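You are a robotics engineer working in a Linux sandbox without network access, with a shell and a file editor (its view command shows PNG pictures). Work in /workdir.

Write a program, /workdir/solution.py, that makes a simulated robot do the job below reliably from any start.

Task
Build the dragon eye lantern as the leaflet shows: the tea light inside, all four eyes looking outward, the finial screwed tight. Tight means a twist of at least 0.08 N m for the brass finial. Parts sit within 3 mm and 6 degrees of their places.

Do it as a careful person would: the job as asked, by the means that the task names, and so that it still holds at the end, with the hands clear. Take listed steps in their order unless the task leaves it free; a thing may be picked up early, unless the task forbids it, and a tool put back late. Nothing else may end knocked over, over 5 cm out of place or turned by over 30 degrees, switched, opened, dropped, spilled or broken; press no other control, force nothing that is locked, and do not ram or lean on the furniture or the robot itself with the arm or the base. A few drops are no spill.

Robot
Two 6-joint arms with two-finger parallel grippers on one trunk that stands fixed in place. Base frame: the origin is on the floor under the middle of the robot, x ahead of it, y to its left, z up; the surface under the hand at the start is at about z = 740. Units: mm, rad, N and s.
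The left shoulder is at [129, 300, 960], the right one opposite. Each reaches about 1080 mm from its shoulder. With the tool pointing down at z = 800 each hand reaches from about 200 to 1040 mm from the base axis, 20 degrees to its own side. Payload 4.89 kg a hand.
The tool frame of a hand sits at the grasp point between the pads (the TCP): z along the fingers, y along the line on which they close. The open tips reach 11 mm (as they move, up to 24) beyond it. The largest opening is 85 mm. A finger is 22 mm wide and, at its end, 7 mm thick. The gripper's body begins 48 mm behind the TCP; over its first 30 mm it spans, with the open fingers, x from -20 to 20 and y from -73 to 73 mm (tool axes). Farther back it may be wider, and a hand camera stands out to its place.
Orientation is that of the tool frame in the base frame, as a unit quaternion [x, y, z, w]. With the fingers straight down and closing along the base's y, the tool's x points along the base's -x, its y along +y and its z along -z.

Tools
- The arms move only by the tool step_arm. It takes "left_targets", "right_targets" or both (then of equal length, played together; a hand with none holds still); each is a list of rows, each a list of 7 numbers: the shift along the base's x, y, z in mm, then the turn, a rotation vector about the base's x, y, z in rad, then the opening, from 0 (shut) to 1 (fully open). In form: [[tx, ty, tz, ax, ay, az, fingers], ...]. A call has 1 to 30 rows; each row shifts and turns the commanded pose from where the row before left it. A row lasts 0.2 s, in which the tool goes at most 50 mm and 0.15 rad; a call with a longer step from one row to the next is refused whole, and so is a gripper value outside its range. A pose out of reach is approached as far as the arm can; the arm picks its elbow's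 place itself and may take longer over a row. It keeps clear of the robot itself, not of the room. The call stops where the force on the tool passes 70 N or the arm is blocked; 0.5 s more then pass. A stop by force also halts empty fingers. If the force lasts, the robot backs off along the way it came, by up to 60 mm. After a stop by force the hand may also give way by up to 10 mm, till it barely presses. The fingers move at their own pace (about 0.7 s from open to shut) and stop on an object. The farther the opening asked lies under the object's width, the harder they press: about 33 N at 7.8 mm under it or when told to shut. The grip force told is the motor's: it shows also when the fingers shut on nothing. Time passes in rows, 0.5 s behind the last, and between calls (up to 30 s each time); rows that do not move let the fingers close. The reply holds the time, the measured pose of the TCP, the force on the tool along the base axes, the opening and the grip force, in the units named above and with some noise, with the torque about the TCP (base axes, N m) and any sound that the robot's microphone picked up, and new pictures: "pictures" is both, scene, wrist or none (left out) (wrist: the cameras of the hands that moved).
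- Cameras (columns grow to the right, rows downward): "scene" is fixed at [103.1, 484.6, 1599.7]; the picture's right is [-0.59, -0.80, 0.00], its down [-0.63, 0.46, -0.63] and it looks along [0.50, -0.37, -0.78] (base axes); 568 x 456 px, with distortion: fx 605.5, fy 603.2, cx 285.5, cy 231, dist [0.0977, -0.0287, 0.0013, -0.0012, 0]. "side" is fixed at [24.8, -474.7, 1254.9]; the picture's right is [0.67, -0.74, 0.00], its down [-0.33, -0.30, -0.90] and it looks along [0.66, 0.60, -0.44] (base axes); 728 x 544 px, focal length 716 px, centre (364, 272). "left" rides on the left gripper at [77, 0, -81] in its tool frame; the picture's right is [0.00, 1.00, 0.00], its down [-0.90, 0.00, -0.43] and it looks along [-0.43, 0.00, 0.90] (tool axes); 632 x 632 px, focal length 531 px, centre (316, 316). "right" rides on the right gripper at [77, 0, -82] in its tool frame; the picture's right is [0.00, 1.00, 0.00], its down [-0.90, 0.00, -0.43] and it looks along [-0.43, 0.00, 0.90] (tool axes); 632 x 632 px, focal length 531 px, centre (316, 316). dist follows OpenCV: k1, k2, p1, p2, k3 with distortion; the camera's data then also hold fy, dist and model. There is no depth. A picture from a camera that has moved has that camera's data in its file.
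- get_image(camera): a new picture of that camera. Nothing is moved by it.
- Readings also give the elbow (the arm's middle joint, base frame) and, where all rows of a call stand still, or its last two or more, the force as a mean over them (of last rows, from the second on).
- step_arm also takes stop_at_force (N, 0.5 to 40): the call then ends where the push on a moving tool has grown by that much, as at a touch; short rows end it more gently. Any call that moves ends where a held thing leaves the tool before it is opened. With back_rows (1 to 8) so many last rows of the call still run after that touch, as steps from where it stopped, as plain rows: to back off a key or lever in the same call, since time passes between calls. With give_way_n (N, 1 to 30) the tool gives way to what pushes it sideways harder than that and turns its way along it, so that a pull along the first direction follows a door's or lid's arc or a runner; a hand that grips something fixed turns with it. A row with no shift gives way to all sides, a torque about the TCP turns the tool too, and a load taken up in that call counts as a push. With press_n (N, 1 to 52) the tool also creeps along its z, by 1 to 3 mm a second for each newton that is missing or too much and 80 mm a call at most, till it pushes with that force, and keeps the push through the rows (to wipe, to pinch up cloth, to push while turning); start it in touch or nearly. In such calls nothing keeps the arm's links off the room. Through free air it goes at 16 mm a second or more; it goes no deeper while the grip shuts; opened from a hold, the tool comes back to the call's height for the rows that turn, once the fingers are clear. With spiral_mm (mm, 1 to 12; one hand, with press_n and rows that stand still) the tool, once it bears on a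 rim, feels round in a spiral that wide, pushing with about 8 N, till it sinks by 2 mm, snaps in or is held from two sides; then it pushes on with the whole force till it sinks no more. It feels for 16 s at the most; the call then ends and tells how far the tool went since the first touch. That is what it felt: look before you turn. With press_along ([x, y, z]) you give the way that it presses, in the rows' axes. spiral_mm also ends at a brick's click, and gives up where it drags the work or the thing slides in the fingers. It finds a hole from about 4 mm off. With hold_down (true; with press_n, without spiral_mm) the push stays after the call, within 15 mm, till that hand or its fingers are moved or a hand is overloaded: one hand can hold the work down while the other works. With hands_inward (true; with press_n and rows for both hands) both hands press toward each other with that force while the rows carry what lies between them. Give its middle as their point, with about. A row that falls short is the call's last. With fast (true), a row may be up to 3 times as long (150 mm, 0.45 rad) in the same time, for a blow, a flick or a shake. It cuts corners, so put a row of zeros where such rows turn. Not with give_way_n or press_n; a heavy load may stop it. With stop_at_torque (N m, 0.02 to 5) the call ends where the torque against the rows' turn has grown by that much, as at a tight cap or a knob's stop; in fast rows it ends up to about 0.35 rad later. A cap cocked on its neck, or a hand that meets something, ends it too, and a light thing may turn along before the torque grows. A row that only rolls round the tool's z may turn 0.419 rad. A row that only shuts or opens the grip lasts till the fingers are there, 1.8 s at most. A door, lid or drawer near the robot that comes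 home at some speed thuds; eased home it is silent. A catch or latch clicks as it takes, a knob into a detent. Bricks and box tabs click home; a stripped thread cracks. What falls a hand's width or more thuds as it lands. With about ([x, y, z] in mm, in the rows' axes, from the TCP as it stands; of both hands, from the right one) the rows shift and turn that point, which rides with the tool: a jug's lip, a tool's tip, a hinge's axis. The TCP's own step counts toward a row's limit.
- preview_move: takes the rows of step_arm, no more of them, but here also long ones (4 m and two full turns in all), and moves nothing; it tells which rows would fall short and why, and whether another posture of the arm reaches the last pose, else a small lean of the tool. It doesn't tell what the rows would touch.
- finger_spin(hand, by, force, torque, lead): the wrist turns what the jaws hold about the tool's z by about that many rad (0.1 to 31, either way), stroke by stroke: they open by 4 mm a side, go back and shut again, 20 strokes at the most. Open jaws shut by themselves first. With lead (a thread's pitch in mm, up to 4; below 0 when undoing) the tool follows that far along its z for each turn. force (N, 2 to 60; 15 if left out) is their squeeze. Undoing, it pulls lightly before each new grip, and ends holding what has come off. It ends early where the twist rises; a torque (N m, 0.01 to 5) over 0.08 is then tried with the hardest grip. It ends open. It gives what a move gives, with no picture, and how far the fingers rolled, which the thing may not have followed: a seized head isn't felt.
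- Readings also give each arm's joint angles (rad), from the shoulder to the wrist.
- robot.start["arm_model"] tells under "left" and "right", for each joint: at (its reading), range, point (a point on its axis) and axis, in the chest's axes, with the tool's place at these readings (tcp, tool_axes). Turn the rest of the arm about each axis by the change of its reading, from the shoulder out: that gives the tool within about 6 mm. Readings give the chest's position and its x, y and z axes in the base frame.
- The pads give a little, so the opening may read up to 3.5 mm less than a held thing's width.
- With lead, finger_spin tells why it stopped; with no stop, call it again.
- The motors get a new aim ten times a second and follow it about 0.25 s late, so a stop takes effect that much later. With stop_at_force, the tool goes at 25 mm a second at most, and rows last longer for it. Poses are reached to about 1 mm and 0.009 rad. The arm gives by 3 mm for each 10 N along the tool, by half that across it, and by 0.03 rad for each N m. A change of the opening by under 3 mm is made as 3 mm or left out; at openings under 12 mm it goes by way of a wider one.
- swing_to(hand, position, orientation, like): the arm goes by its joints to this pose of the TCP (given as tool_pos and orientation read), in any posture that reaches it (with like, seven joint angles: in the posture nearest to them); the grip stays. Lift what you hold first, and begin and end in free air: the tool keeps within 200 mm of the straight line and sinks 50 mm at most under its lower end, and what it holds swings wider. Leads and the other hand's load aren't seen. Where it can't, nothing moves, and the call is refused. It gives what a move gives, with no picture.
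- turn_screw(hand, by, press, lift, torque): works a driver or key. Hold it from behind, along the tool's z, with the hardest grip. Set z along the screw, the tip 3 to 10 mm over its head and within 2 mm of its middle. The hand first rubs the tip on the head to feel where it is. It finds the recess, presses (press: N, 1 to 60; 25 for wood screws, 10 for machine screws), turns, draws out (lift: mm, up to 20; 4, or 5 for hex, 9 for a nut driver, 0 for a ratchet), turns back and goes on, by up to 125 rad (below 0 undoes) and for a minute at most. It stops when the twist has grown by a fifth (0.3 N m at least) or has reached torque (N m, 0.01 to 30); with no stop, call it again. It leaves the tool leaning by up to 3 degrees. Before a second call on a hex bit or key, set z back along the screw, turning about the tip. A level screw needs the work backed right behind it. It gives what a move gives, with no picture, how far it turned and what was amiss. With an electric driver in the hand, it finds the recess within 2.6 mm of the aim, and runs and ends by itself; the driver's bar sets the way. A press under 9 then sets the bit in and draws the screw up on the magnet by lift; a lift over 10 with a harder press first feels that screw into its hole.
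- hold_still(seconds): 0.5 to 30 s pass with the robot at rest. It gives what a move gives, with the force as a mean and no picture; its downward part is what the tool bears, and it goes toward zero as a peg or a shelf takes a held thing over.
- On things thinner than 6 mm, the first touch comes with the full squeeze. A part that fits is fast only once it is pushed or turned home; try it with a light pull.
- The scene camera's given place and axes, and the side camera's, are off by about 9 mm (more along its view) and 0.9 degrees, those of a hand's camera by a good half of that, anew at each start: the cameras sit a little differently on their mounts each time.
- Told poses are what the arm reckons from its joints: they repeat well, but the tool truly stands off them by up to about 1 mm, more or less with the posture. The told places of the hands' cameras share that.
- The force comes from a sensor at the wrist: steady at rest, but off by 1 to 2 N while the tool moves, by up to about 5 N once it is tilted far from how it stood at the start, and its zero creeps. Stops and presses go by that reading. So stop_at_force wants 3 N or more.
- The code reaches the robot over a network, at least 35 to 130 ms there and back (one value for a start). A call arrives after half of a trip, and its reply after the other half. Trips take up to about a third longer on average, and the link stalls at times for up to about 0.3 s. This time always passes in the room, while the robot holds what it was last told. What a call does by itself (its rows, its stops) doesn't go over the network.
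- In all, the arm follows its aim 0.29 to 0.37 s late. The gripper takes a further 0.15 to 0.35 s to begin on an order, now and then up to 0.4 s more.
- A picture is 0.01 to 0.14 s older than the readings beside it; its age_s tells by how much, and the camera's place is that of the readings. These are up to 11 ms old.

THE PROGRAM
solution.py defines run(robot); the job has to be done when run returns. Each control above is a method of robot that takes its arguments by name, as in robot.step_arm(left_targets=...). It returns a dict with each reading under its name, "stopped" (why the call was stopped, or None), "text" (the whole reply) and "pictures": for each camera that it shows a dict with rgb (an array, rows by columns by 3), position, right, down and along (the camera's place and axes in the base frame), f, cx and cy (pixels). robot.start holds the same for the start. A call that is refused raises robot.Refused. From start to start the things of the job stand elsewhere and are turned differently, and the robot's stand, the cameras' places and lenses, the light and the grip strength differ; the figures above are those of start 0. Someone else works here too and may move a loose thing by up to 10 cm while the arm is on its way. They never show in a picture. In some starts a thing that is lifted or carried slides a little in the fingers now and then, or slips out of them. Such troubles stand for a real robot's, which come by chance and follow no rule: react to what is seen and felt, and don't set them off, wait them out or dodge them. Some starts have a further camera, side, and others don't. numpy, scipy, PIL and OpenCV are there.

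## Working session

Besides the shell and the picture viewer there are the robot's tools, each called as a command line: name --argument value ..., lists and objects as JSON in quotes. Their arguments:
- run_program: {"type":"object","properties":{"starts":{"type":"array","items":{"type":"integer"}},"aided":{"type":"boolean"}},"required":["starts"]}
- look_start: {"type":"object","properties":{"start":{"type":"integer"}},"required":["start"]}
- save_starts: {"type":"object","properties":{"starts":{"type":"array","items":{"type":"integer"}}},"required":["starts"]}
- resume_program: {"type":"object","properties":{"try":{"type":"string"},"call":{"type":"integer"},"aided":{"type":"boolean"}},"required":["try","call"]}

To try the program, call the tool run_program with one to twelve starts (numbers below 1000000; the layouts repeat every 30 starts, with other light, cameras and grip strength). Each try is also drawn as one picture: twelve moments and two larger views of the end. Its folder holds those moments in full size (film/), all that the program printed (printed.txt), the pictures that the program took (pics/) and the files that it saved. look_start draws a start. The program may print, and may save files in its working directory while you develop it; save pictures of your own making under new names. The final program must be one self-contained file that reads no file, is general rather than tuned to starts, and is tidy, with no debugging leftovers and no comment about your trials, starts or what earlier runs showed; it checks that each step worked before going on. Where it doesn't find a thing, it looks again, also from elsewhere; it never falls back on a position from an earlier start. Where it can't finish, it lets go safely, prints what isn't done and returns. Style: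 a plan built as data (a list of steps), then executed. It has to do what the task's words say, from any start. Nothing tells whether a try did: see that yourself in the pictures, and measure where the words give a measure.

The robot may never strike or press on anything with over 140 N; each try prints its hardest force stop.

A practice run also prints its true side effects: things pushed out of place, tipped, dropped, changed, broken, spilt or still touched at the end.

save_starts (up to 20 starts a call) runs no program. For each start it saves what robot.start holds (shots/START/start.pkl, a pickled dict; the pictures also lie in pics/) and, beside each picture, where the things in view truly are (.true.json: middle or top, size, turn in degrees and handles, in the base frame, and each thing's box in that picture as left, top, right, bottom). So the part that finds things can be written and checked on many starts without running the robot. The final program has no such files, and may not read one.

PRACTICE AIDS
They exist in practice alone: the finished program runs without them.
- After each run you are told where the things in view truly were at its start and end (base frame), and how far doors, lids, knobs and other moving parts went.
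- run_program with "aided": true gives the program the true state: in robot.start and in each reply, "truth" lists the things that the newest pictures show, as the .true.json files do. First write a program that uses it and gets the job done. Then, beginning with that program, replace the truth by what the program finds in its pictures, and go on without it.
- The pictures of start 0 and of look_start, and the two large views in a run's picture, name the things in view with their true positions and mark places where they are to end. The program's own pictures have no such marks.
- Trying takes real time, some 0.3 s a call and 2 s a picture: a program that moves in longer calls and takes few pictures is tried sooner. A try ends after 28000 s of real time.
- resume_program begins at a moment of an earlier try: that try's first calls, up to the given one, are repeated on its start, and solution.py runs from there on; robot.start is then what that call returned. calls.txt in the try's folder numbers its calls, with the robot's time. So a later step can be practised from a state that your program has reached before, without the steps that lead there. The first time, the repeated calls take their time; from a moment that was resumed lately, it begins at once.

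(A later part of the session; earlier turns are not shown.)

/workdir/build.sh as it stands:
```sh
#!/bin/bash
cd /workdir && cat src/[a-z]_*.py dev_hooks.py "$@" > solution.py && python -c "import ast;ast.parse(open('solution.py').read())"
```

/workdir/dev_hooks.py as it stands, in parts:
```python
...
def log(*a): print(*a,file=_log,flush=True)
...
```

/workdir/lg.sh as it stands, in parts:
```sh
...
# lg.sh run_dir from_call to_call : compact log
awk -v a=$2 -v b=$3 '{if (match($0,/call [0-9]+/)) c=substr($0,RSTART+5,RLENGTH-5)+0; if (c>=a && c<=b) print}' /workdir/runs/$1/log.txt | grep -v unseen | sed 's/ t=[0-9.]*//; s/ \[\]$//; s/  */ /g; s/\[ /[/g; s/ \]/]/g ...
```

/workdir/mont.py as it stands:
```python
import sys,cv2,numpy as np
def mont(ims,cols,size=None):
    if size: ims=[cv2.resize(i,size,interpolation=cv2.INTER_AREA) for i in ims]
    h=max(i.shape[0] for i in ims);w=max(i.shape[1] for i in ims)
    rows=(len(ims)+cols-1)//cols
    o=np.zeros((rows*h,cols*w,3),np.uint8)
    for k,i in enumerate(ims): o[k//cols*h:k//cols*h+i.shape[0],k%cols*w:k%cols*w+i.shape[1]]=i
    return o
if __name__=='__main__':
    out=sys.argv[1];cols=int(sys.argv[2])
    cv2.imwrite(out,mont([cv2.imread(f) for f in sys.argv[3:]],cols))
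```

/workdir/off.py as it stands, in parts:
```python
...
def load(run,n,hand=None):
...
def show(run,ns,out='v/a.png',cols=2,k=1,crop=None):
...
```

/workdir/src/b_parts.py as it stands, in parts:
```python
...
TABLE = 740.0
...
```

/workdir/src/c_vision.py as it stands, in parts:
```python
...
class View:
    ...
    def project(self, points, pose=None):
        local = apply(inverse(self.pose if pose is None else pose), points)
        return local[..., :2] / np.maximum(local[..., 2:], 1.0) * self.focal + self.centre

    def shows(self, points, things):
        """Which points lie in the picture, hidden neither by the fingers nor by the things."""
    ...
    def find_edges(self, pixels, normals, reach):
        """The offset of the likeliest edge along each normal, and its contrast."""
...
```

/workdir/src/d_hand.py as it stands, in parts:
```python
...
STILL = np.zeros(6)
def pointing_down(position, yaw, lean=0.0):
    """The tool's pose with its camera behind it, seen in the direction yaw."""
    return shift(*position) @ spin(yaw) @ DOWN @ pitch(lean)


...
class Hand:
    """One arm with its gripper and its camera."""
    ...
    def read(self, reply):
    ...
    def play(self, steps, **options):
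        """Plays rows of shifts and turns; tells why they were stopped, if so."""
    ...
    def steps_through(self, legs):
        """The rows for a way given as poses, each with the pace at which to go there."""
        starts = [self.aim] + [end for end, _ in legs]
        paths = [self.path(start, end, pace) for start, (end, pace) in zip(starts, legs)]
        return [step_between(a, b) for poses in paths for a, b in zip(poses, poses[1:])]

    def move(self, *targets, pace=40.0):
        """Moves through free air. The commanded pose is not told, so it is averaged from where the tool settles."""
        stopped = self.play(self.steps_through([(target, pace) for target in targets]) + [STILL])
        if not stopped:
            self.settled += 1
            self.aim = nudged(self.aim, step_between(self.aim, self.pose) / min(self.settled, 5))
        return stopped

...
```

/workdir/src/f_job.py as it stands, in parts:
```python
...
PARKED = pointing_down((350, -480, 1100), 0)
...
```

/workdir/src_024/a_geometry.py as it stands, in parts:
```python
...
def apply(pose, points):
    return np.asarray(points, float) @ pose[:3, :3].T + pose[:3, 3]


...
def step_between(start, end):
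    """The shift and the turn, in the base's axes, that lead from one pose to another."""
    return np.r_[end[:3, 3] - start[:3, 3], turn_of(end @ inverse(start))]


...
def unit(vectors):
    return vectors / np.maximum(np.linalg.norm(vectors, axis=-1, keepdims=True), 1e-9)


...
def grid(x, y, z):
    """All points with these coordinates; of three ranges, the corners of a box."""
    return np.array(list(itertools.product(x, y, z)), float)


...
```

View /workdir/v/a.png

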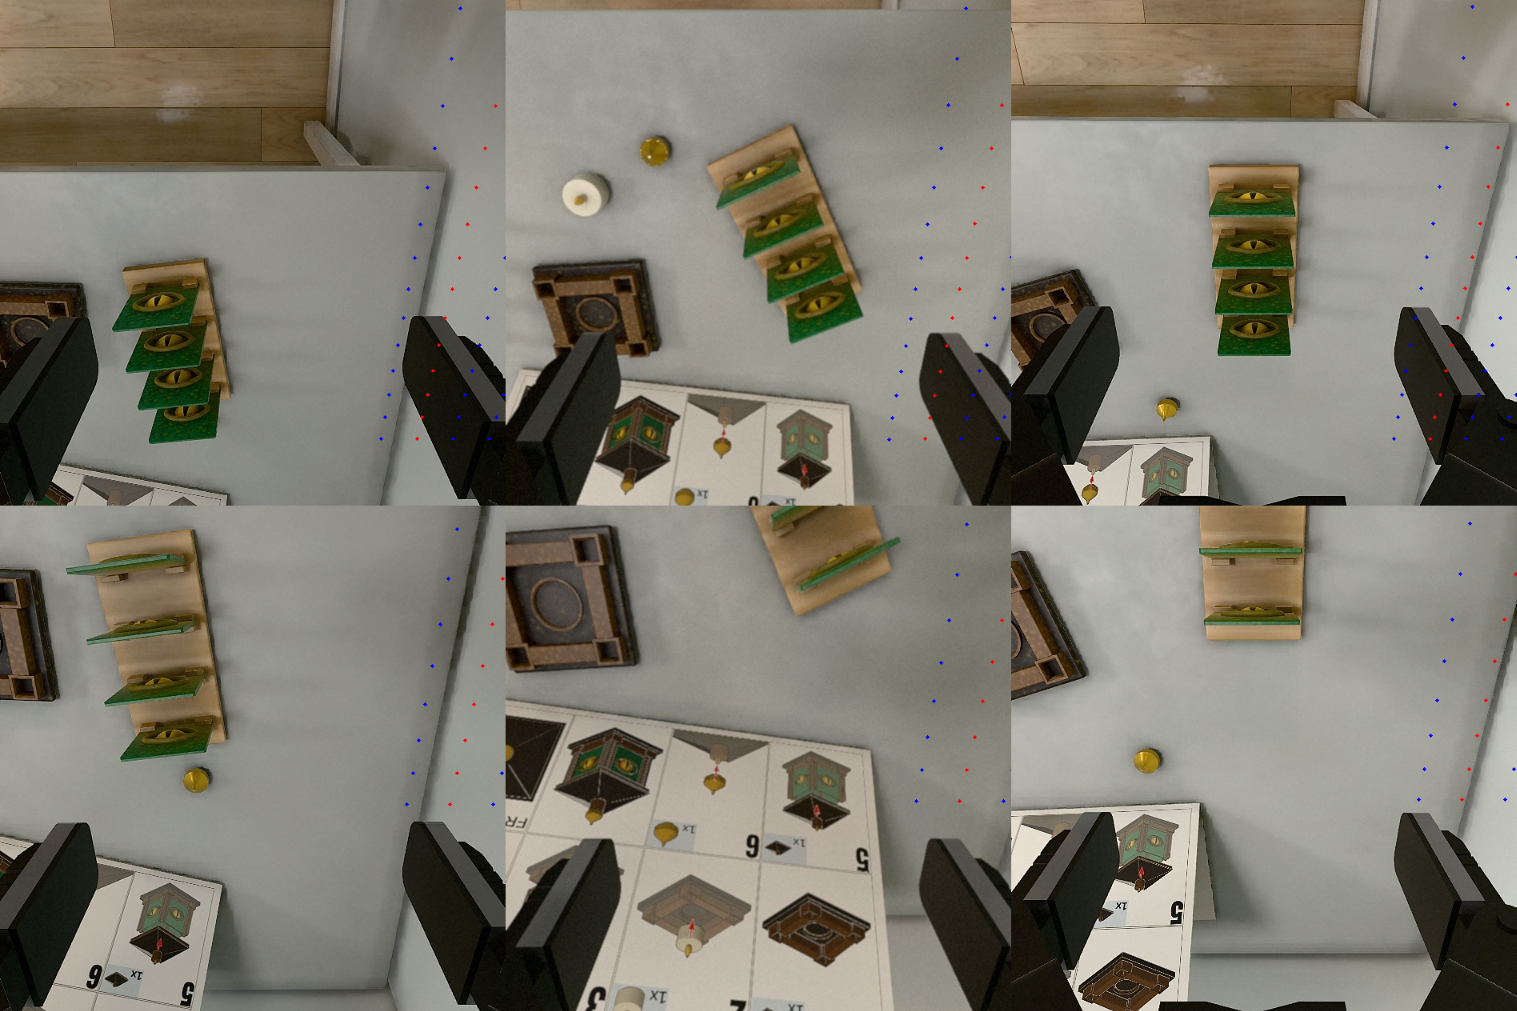

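```bash
cd /workdir && cat > t.py <<'E'
exec(open('off.py').read())
ys=np.arange(540,720,2.)
for R in sorted(glob.glob('/workdir/runs/010_*')+glob.glob('/workdir/runs/02[47]_*')):
    views=[load(R,n) for n in range(2)]
    for v in views: v.hand.mount_error=load(R,11).hand.mount_error
    C=[]
    for y in ys:
        pts=grid(range(420,900,10),(y,),(TABLE,));c=[]
        for v in views:
            p=pts[v.shows(pts,[])]
            if len(p):
                px=v.project(p);n=unit(v.project(p+Y)-px);c.append(v.find_edges(px,n,2)[1])
        c=np.concatenate(c) if c else []
        C.append(np.percentile(c,40) if len(c)>12 else np.nan)
    C=np.array(C);i=np.nanargmax(C)
    T=[t['centre'] for n in range(6) for t in load(R,n).d['truth'] if t['name']=='spacer pillar']
    print(R[-11:],'edge',ys[i],f'{C[i]:.1f} floor {np.nanmedian(C):.1f} next {np.nanmax(np.where(abs(ys-ys[i])>20,C,0)):.1f} seen to',ys[np.isfinite(C)].max(),'pillar',max([t[1] for t in T],default=0))
E
python t.py
```

```text
010_start12 edge 600.0 38.8 floor 1.6 next 4.0 seen to 688.0 pillar -365.0
010_start13 edge 598.0 38.2 floor 0.9 next 3.8 seen to 684.0 pillar -365.0
010_start17 edge 598.0 41.3 floor 2.1 next 4.5 seen to 694.0 pillar 0
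/010_start2 edge 598.0 39.7 floor 1.1 next 3.9 seen to 704.0 pillar -365.0
010_start20 edge 598.0 39.2 floor 3.1 next 4.8 seen to 686.0 pillar -365.0
010_start23 edge 696.0 27.9 floor 0.9 next 3.6 seen to 696.0 pillar -265.0
010_start26 edge 598.0 37.8 floor 2.4 next 4.7 seen to 698.0 pillar 0
010_start29 edge 698.0 30.0 floor 2.4 next 4.8 seen to 702.0 pillar -265.0
/010_start3 edge 650.0 26.7 floor 2.7 next 5.1 seen to 678.0 pillar -315.0
/010_start5 edge 648.0 39.9 floor 1.5 next 4.1 seen to 682.0 pillar -315.0
/010_start8 edge 648.0 40.4 floor 1.7 next 4.1 seen to 704.0 pillar -315.0
/024_start0 edge 656.0 31.1 floor 0.9 next 3.5 seen to 684.0 pillar -315.0
/024_start1 edge 598.0 40.5 floor 1.7 next 4.5 seen to 674.0 pillar -365.0
024_start10 edge 698.0 24.4 floor 1.4 next 3.7 seen to 700.0 pillar -265.0
/024_start5 edge 648.0 38.2 floor 1.5 next 3.8 seen to 682.0 pillar -315.0
/024_start6 edge 598.0 38.1 floor 1.6 next 4.1 seen to 694.0 pillar 0
/024_start7 edge 598.0 27.5 floor 2.4 next 4.0 seen to 690.0 pillar 0
/024_start8 edge 648.0 42.2 floor 1.7 next 4.3 seen to 704.0 pillar -315.0
/024_start9 edge 646.0 41.5 floor 1.3 next 4.1 seen to 682.0 pillar -315.0
/027_start1 edge 598.0 39.5 floor 1.7 next 4.3 seen to 674.0 pillar -365.0
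027_start11 edge 698.0 27.1 floor 1.7 next 4.7 seen to 700.0 pillar -265.0
027_start12 edge 598.0 39.3 floor 1.6 next 4.2 seen to 690.0 pillar -365.0
027_start13 edge 598.0 39.0 floor 1.0 next 3.6 seen to 684.0 pillar -365.0
027_start14 edge 670.0 4.5 floor 2.2 next 2.6 seen to 680.0 pillar -265.0
027_start15 edge 598.0 39.7 floor 1.1 next 4.0 seen to 706.0 pillar 0
027_start16 edge 650.0 38.5 floor 1.4 next 3.9 seen to 686.0 pillar -315.0
027_start17 edge 600.0 39.0 floor 2.2 next 5.0 seen to 694.0 pillar 0
027_start18 edge 598.0 34.0 floor 1.8 next 3.8 seen to 682.0 pillar -425.0
/027_start5 edge 646.0 36.4 floor 1.5 next 4.3 seen to 680.0 pillar -315.0
/027_start8 edge 648.0 43.3 floor 1.7 next 4.3 seen to 704.0 pillar -315.0
/027_start9 edge 646.0 41.9 floor 1.2 next 4.2 seen to 682.0 pillar -315.0
```

```bash
cd /workdir && n=$(grep -n "TROUBLE" runs/027_start13/log.txt | head -1 | cut -d: -f1); sed -n "$((n-22)),$((n+36))p" runs/027_start13/log.txt | grep -v unseen | sed 's/ t=[0-9.]*//; s/ \[\]$//; s/  */ /g; s/\[ /[/g' | cut -c1-190
```

```text
 load n138 e0.84 t0.83 c0.96 [-0.02 0.07 0.15] [-0. 0.01 -0. ] held [0.73 -0.53 87.49] rot [-0.07 -0.04 179.76]
 fit base n431 e0.87 t0.86 c0.99 [-0.04 -0.34 0.09] [0. 0. -0.08]
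 fit post n38 e1.00 t1.00 c0.93 [0.04 0.03 -0. ] [-0.04 0.02 -0.01]
 fit post n110 e0.80 t0.83 c0.83 [0.09 0.29 0.04] [-0.08 -0.01 -0.04]
 feel 7N to 847.0 call 191 p=[638.6 122.4 855.3] F=[-0.6 -0.2 1.6] M=[0.01 -0.08 0.02] w=4.0 gf=22.5 stop=row 30 : touch
 grip 12 call 192 p=[637.7 122.6 855.4] F=[0.1 -0.9 1.2] M=[0.12 0.01 0.02] w=12.0 gf=0.1 stop=None
 look 54 call 195 at [637.87 122.41 895.9 ] rot [-0.03 0.22 -84.11]
 fit base n482 e0.81 t0.82 c1.00 [-0.07 0.23 0.06] [0. 0. 0.09]
 fit pane n124 e0.73 t0.84 c0.91 [-0.04 -0.08 0.09] [-0.02 -0.14 -0.09]
== call 195 cpu=96
PICK pane [710.05 324.94 751.4 ] rot [1.91 -2.86 -101.16] grip [0. 0. 88.5] rot [0. 0. 0.]
 look 55 call 197 at [706.04 326.69 893.28] rot [1.96 -3.14 -101.18]
 fit pane holder n465 e0.87 t0.87 c0.98 [-0.39 -0.8 -0.13] [0. 0. -0.07]
 fit pane n177 e0.88 t0.72 c0.92 [0.22 -0.1 0.11] [-0.1 -0.29 -0.01]
 grip -5.0 call 201 p=[705.4 324.7 839.4] F=[-0.7 0.8 0.6] M=[-0.11 -0.1 0.02] w=4.0 gf=22.8 stop=None
 look 56 call 204 at [705.23 324.73 956.23] rot [2.5 -3.01 -100.68]
 load n138 e0.89 t0.72 c0.78 [-0.53 0.46 -0.12] [0.15 0.1 0.21] held [0.29 -0.62 88.29] rot [0.13 0.14 -0.21]
PUT
 look 57 call 206 at [553.69 114.19 958.42] rot [0.38 -0.49 -84.12]
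 load n138 e0.94 t0.92 c0.87 [0.06 0.2 0.4 ] [0.01 -0.07 0.06] held [0.49 -0.53 87.89] rot [0.06 0.15 -0.27]
 fit base n381 e0.82 t0.82 c0.99 [0.22 0.45 -0. ] [0. 0. -0.09]
 fit post n78 e0.69 t0.46 c0.33 BAD [-0.18 -0.01 -0. ] [-0.01 -0.02 -0.09]
TROUBLE the post is not where it was n78 e0.69 t0.46 c0.33 BAD
FIND post
 look 58 call 209 at [484.63 73.83 994.71] rot [0.06 -0.25 -0.34]
 look 59 call 211 at [568.93 103.79 1030.59] rot [-15.19 22.22 67.58]
 look 60 call 213 at [569.22 42.13 1030.8 ] rot [15.14 22.03 -67.5 ]
 seated post False None
 candidates post ['0.35 [420. 120. 740.] 0', '0.34 [421. 115. 740.] 0', '0.30 [424. 115. 740.] 0', '0.24 [427. 111. 740.] 0']
 candidates post ['1.59 [428. 184. 725.] 82', '1.54 [427. 183. 727.] 85', '1.16 [424. 108. 766.] 15', '1.07 [423. 110. 766.] 10']
 fit post n805 e0.50 t0.40 c0.86 [0.02 -0.08 0.11] [0.11 0. -0.02]
 spot post True n805 e0.50 t0.40 c0.86 [427.99 183.83 725.68] rot [82.32 11.87 -9.72]
== call 213 cpu=109
PUT
 look 61 call 215 at [556.47 70.79 956.52] rot [0.43 -0.46 -174.11]
 load n133 e0.88 t0.87 c0.90 [-0.06 0.02 -2.98] [-0.02 0.17 0.04] held [0.42 -0.56 90.87] rot [0.06 -0.02 -0.31]
 fit base n451 e0.90 t0.91 c0.98 [-0.11 -0.04 0. ] [0. 0. 0.06]
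 feel 6N to 864.9 call 217 p=[557.1 70.9 942.7] F=[-1.2 0.5 1.6] M=[-0.05 -0.13 0.02] w=4.0 gf=22.8 stop=row 6 : touch
TROUBLE the arm stopped: stopped in row 6 (left hand): the force on the tool changed by as much as was asked; the commanded pose now lies on the row's line, as far along as the tool got n451
PUT
 look 62 call 220 at [706.01 324.9 959.32] rot [2.06 -2.8 -101.23]
 load n133 e0.93 t0.89 c0.80 [-0.04 -0.01 0.1 ] [-0.03 0.03 -0.02] held [0.4 -0.6 90.77] rot [0.08 -0.06 -0.3 ]
 fit pane holder n473 e0.77 t0.73 c0.95 [0.09 0.54 0.04] [0. 0. 0.07]
 look 63 call 223 at [706.01 324.85 861.99] rot [2.39 -2.73 -100.91]
 load n133 e0.94 t0.90 c0.88 [0.03 0.12 0.06] [0.05 -0.02 -0.01] held [0.52 -0.59 90.71] rot [0.07 -0.01 -0.28]
 fit pane holder n453 e0.84 t0.84 c0.98 [-0.39 -0.5 0. ] [0. 0. -0.04]
 feel 5N to 834.4 call 225 p=[705.8 324.2 842.8] F=[-0.7 0.5 0.1] M=[-0.05 -0.16 0.01] w=4.0 gf=22.6 stop=row 16 : touch
 grip 12 call 226 p=[705.8 324.2 842.8] F=[-1.2 0. 0.2] M=[0. -0.17 0.01] w=12.0 gf=0.1 stop=None
 look 64 call 229 at [705.46 324.23 892.72] rot [2.46 -2.72 -100.92]
 fit pane holder n463 e0.88 t0.88 c0.98 [0.22 0.18 -0.13] [0. 0. -0.02]
 fit pane n125 e0.67 t0.64 c0.97 [0.65 -0.42 0.11] [-0.36 -3.03 0.18]
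== call 229 cpu=111
TROUBLE the post cannot be taken where it lies n125 e0.67 t0.64 c0.97
== call 230 cpu=115
TROUBLE the post cannot be taken where it lies n125 e0.67 t0.64 c0.97
== call 231 cpu=118
TROUBLE the post cannot be taken where it lies n125 e0.67 t0.64 c0.97
== call 232 cpu=122
TROUBLE the post cannot be taken where it lies n125 e0.67 t0.64 c0.97
```

```bash
cd /workdir && grep -n "PICK pane" runs/027_start16/log.txt | head; n=$(grep -n "PICK pane" runs/027_start16/log.txt | sed -n 3p | cut -d: -f1); sed -n "$((n)),$((n+62))p" runs/027_start16/log.txt | grep -v unseen | sed 's/ t=[0-9.]*//; s/ \[\]$//; s/  */ /g; s/\[ /[/g' | cut -c1-170
```

```text
152:PICK pane [463.65 379.52 751.9 ] rot [   2.34   -2.58 -104.07] grip [ 0.   0.  88.5] rot [  0.   0. 180.]
176:PICK pane [512.22 367.24 751.85] rot [   2.23   -2.64 -103.55] grip [ 0.   0.  88.5] rot [0. 0. 0.]
200:PICK pane [560.43 354.55 751.78] rot [   2.21   -2.74 -103.71] grip [ 0.   0.  88.5] rot [  0.   0. 180.]
226:PICK pane [609.51 343.46 750.95] rot [   2.06   -2.52 -103.52] grip [ 0.   0.  88.5] rot [  0.   0. 180.]
PICK pane [560.43 354.55 751.78] rot [2.21 -2.74 -103.71] grip [0. 0. 88.5] rot [0. 0. 180.]
 look 50 call 177 at [555.2 355.54 893.08] rot [-2.18 -2.07 76.05]
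 fit pane holder n558 e0.82 t0.82 c0.90 [0.3 0.46 -0.26] [0. 0. 0.1]
 fit pane n155 e0.82 t0.89 c0.87 [0.26 -0.25 0.09] [0.08 -0.09 -0.06]
 grip -5.0 call 181 p=[556.3 355.5 839.6] F=[0. -0.2 0. ] M=[0.05 0.03 -0.05] w=4.2 gf=37.8 stop=None
 look 51 call 184 at [555.77 355.03 956.53] rot [-2.69 -1.99 76.03]
 load n165 e0.78 t0.82 c0.85 [0.68 -0.2 2.26] [0.31 0.11 0.25] held [-0.1 -0.83 85.88] rot [-0.45 0.28 179.76]
PUT
 look 52 call 186 at [611.87 136. 956.15] rot [-0.05 0.03 -95.56]
 load n161 e0.87 t0.77 c0.82 [-0. 0.18 -1.91] [-0.02 0.09 0.12] held [0.08 -0.85 87.78] rot [-0.49 0.15 179.65]
 fit base n436 e0.87 t0.88 c0.99 [0.04 -0.12 -0.07] [0. 0. -0.03]
 fit post n101 e0.82 t0.83 c0.95 [-0.09 0.14 0.04] [-0.04 -0.32 0.09]
 look 53 call 189 at [611.97 135.8 946.25] rot [-0.05 0.03 -95.55]
 load n160 e0.84 t0.75 c0.80 [-0.04 -0.04 -0.04] [-0.06 0.04 0. ] held [0.04 -0.89 87.82] rot [-0.6 0.09 179.64]
 fit base n441 e0.88 t0.87 c0.99 [-0.05 -0.07 -0.05] [0. 0. -0.]
 fit post n105 e0.87 t0.88 c0.98 [-0.09 0.19 0.06] [-0.01 -0.33 0.05]
 feel 7N to 847.4 call 191 p=[611. 135. 866.4] F=[0. -0.7 -3.2] M=[-0.02 -0.05 -0.07] w=4.2 gf=37.9 stop=row 24 : touch
 look 54 call 192 at [611.35 135.07 866.86] rot [0.39 -0.09 -95.59]
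 load n116 e0.86 t0.77 c0.79 [-0.01 -0.11 -0.85] [0.08 0.01 -0.07] held [-0.07 -0.89 88.67] rot [-0.47 0.07 179.71]
 grip 12 call 193 p=[610.9 135.1 867.6] F=[-0.2 -0.3 0.1] M=[0.06 -0.06 -0.03] w=12.2 gf=0.2 stop=None
 look 55 call 196 at [611.18 135.07 908.18] rot [0.39 0.02 -95.57]
 fit base n504 e0.95 t0.94 c0.96 [-0.22 0.13 -0.01] [0. 0. -0.02]
 fit pane n132 e0.63 t0.48 c0.91 [0.16 -0.04 0.02] [0.14 1.24 -0.42]
== call 196 cpu=86
PICK pane [609.51 343.46 750.95] rot [2.06 -2.52 -103.52] grip [0. 0. 88.5] rot [0. 0. 180.]
 look 56 call 198 at [605.88 344.32 892.7 ] rot [-2.4 -1.97 76.59]
 fit pane holder n473 e0.81 t0.82 c0.99 [0.06 -0.03 -0.19] [0. 0. -0.]
 fit pane n176 e0.69 t0.83 c0.92 [0.32 -0.32 0.12] [-0.03 -0.25 -0.09]
 grip -5.0 call 202 p=[605.9 343.6 839.5] F=[-1.2 -0.2 0. ] M=[0.12 -0.03 -0.06] w=4.2 gf=37.8 stop=None
 look 57 call 205 at [605.39 343.36 955.31] rot [-2.5 -2.13 76.07]
 load n161 e0.88 t0.90 c0.86 [0.66 -0.33 0.47] [-0.04 0.19 0.45] held [0.28 -0.75 87.68] rot [0.09 0.27 179.55]
PUT
 look 58 call 207 at [525.66 144.37 957.28] rot [-0.15 -0.42 84.24]
 load n161 e0.87 t0.90 c0.92 [0.11 -0.17 0.09] [-0.04 -0.09 0.05] held [0.43 -0.87 87.59] rot [0.14 0.13 179.5 ]
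 fit base n374 e0.91 t0.92 c0.99 [0.39 0.39 -0.06] [0. 0. 0.04]
 fit post n91 e0.98 t0.98 c0.91 [-0.15 -0.38 -0.01] [1.75 -0.05 0.02]
 look 59 call 210 at [525.47 142.91 945.69] rot [-0.03 0.13 84.21]
 load n161 e0.91 t0.93 c0.94 [0.03 -0. 0.02] [0. -0.02 -0. ] held [0.43 -0.9 87.58] rot [0.13 0.09 179.5 ]
 fit base n368 e0.95 t0.96 c0.96 [-0.07 -0.23 -0.04] [0. 0. -0.04]
 fit post n94 e0.79 t0.77 c0.91 [-0.18 -0.41 -0.11] [2.05 -0.01 -0.03]
 feel 7N to 847.1 call 212 p=[526.3 144.1 855.6] F=[-0.3 0. 0.7] M=[0.01 -0.1 -0.04] w=4.2 gf=37.8 stop=row 30 : touch
 grip 12 call 213 p=[526.3 144.1 855.6] F=[-0.2 0. -0.4] M=[0.01 -0.06 -0.02] w=12.2 gf=0.0 stop=None
 look 60 call 216 at [525.33 144.06 895.24] rot [-0.04 0.07 84.22]
 fit base n425 e0.90 t0.91 c0.93 [0.22 0.17 -0.04] [0. 0. -0.01]
 fit pane n140 e0.87 t0.77 c0.85 [-0.1 -0.18 -0.04] [0.49 0.03 -0.26]
== call 216 cpu=89
PICK roof [517.83 -177.66 739.87] rot [0. 0. 11.24] grip [0. 0. 61.2] rot [0. 0. 0.]
 look 61 call 218 at [517.75 -176. 893.88] rot [0.24 -0.25 -78.45]
 fit roof n452 e0.80 t0.81 c0.99 [-0.63 -0.44 0.24] [0. 0. 0.13]
 look 62 call 221 at [517.63 -177.93 839.37] rot [-0.28 -0.13 -78.43]
 fit roof n482 e0.73 t0.75 c0.98 [-0.29 -0.1 0.03] [0. 0. 0.02]
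 grip 15.0 call 225 p=[517. -177.8 802.1] F=[0.7 0.4 0.3] M=[0.12 -0.02 0. ] w=23.9 gf=41.4 stop=None
 look 63 call 228 at [517.29 -177.41 930.65] rot [-0.28 -0.1 -78.44]
 load n499 e0.77 t0.76 c0.98 [-0.77 0.28 -0.31] [0.01 0. -0.2 ] held [0.06 -0.7 62.27] rot [0. 0.01 0.2 ]
PUT
 look 64 call 230 at [601.29 137.46 932.81] rot [0.24 -0.22 -4.89]
 load n509 e0.80 t0.82 c0.98 [-0.03 -0.09 0.02] [0.33 -0.01 0.01] held [0.08 -0.78 62.25] rot [-0.33 0.03 0.19]
 fit base n253 e0.88 t0.88 c0.92 [-0.28 -0.36 0. ] [0. 0. 0.08]
 fit post n138 e0.84 t0.78 c0.83 [-0.33 -0.48 0.09] [1.82 -0.25 0.1 ]
```

```bash
cd /workdir && cat > t.py <<'E'
exec(open('off.py').read())
ims=[]
for R,n in (('027_start13',57),('027_start16',53),('027_start16',54),('027_start16',55),('027_start16',64),('027_start13',58)):
    show('/workdir/runs/'+R,[n],'v/b.png',1,1,crop=(60,40,572,600));ims.append(cv2.imread('v/b.png'))
    v=load('/workdir/runs/'+R,n)
    if '16' in R: print(n,[(t['name'][-4:],t['centre'],t['yaw'],t['tilt']) for t in v.d['truth'] if t['name'] in('eye pane','grooved post') and t['centre'][0]>595 and t['centre'][1]<250])
cv2.imwrite('v/a.png',mont(ims,3))
E
python t.py
```

```text
53 [('post', [613.0, 178.0, 802.0], -95.0, 0), ('post', [606.0, 95.0, 802.0], -96.0, 0), ('pane', [614.0, 135.0, 897.0], 84.0, 0)]
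54 [('post', [613.0, 181.0, 802.0], -95.0, 4), ('post', [606.0, 92.0, 802.0], -96.0, 4), ('pane', [614.0, 134.0, 817.0], 84.0, 0)]
55 [('post', [613.0, 181.0, 803.0], -95.0, 3), ('post', [606.0, 92.0, 803.0], -95.0, 3), ('pane', [614.0, 134.0, 817.0], 84.0, 0)]
64 [('post', [614.0, 181.0, 802.0], -95.0, 3), ('post', [606.0, 92.0, 802.0], -95.0, 3), ('pane', [614.0, 134.0, 817.0], 84.0, 0)]
```

View /workdir/v/a.png

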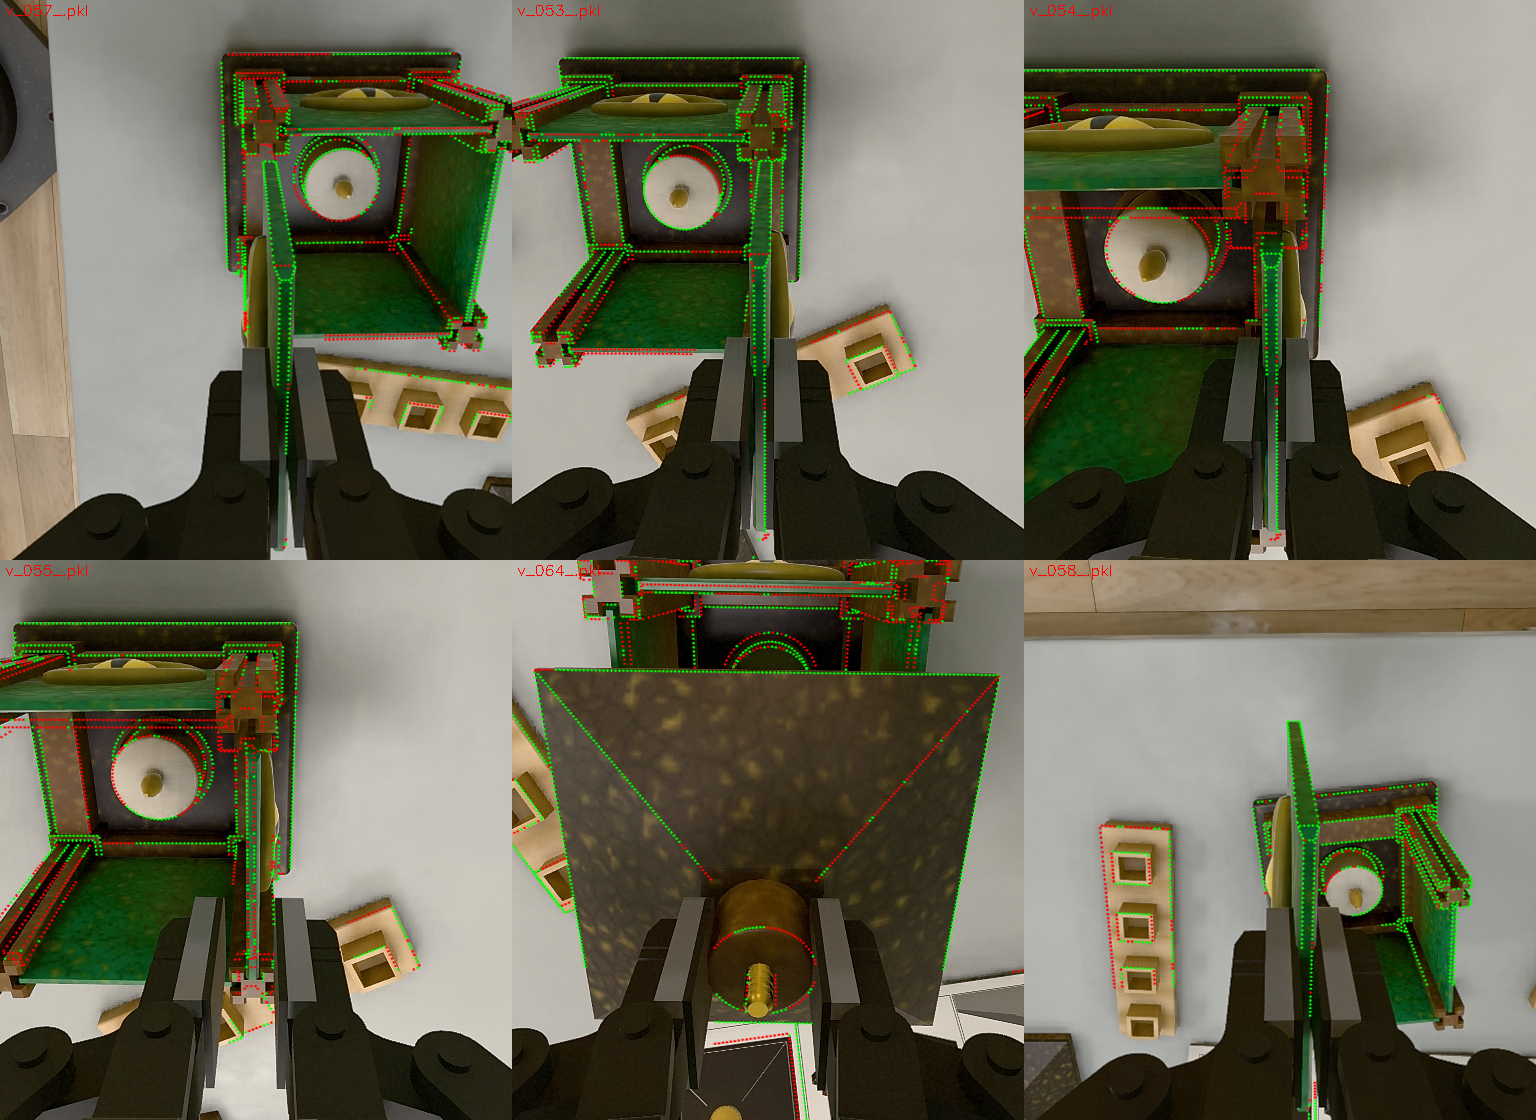

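```bash
cd /workdir && cat > x_res.py <<'E'
def run(robot):
    Hand(robot,'right').move(PARKED)
    h=Hand(robot,'left');T=pointing_down((610,135,1000),-1.66);h.play(h.steps_through([(T,40)])+[STILL]);cmd=h.aim.copy();out=[]
    def do(tag,steps,**k):
        h.play([np.array(s,float) for s in steps],**k);d=step_between(h.aim,h.pose);foot=apply(h.pose,(0,0,88))-apply(h.aim,(0,0,88))
        log(f'{tag:8s} {d[:3]} {np.degrees(d[3:])} foot {foot[:2]}')
    for k in range(3): do('still',[STILL])
    for k in range(8): do('down1',[[0,0,-1,0,0,0]])
    for k in range(3): do('down10',[[0,0,-2,0,0,0]]*5)
    for k in range(4): do('feel',[[0,0,-1.2,0,0,0]]*6,stop_at_force=7)
    for k in range(6): do('x+.3',[[0.3,0,0,0,0,0]])
    for k in range(6): do('x-.3',[[-0.3,0,0,0,0,0]])
    for k in range(3): do('down1',[[0,0,-1,0,0,0]])
    for k in range(4): do('y+.5',[[0,0.5,0,0,0,0]])
    for k in range(4): do('rx.003',[[0,0,0,0.003,0,0]])
    for k in range(4): do('ry.003',[[0,0,0,0,0.003,0]])
    for k in range(3): do('up10',[[0,0,2,0,0,0]]*5)
    for k in range(3): do('down30',[[0,0,-5,0,0,0]]*6,stop_at_force=7)
E
./build.sh x_res.py
```

```text
(no output)
```

resume_program --try "027_start16" --call 0

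```text
refused: call: 1 to 312 in that try
```

```bash
cd /workdir && cat runs/028_start16/log.txt | sed 's/  */ /g; s/\[ /[/g'
```

```text
cat: runs/028_start16/log.txt: No such file or directory
```

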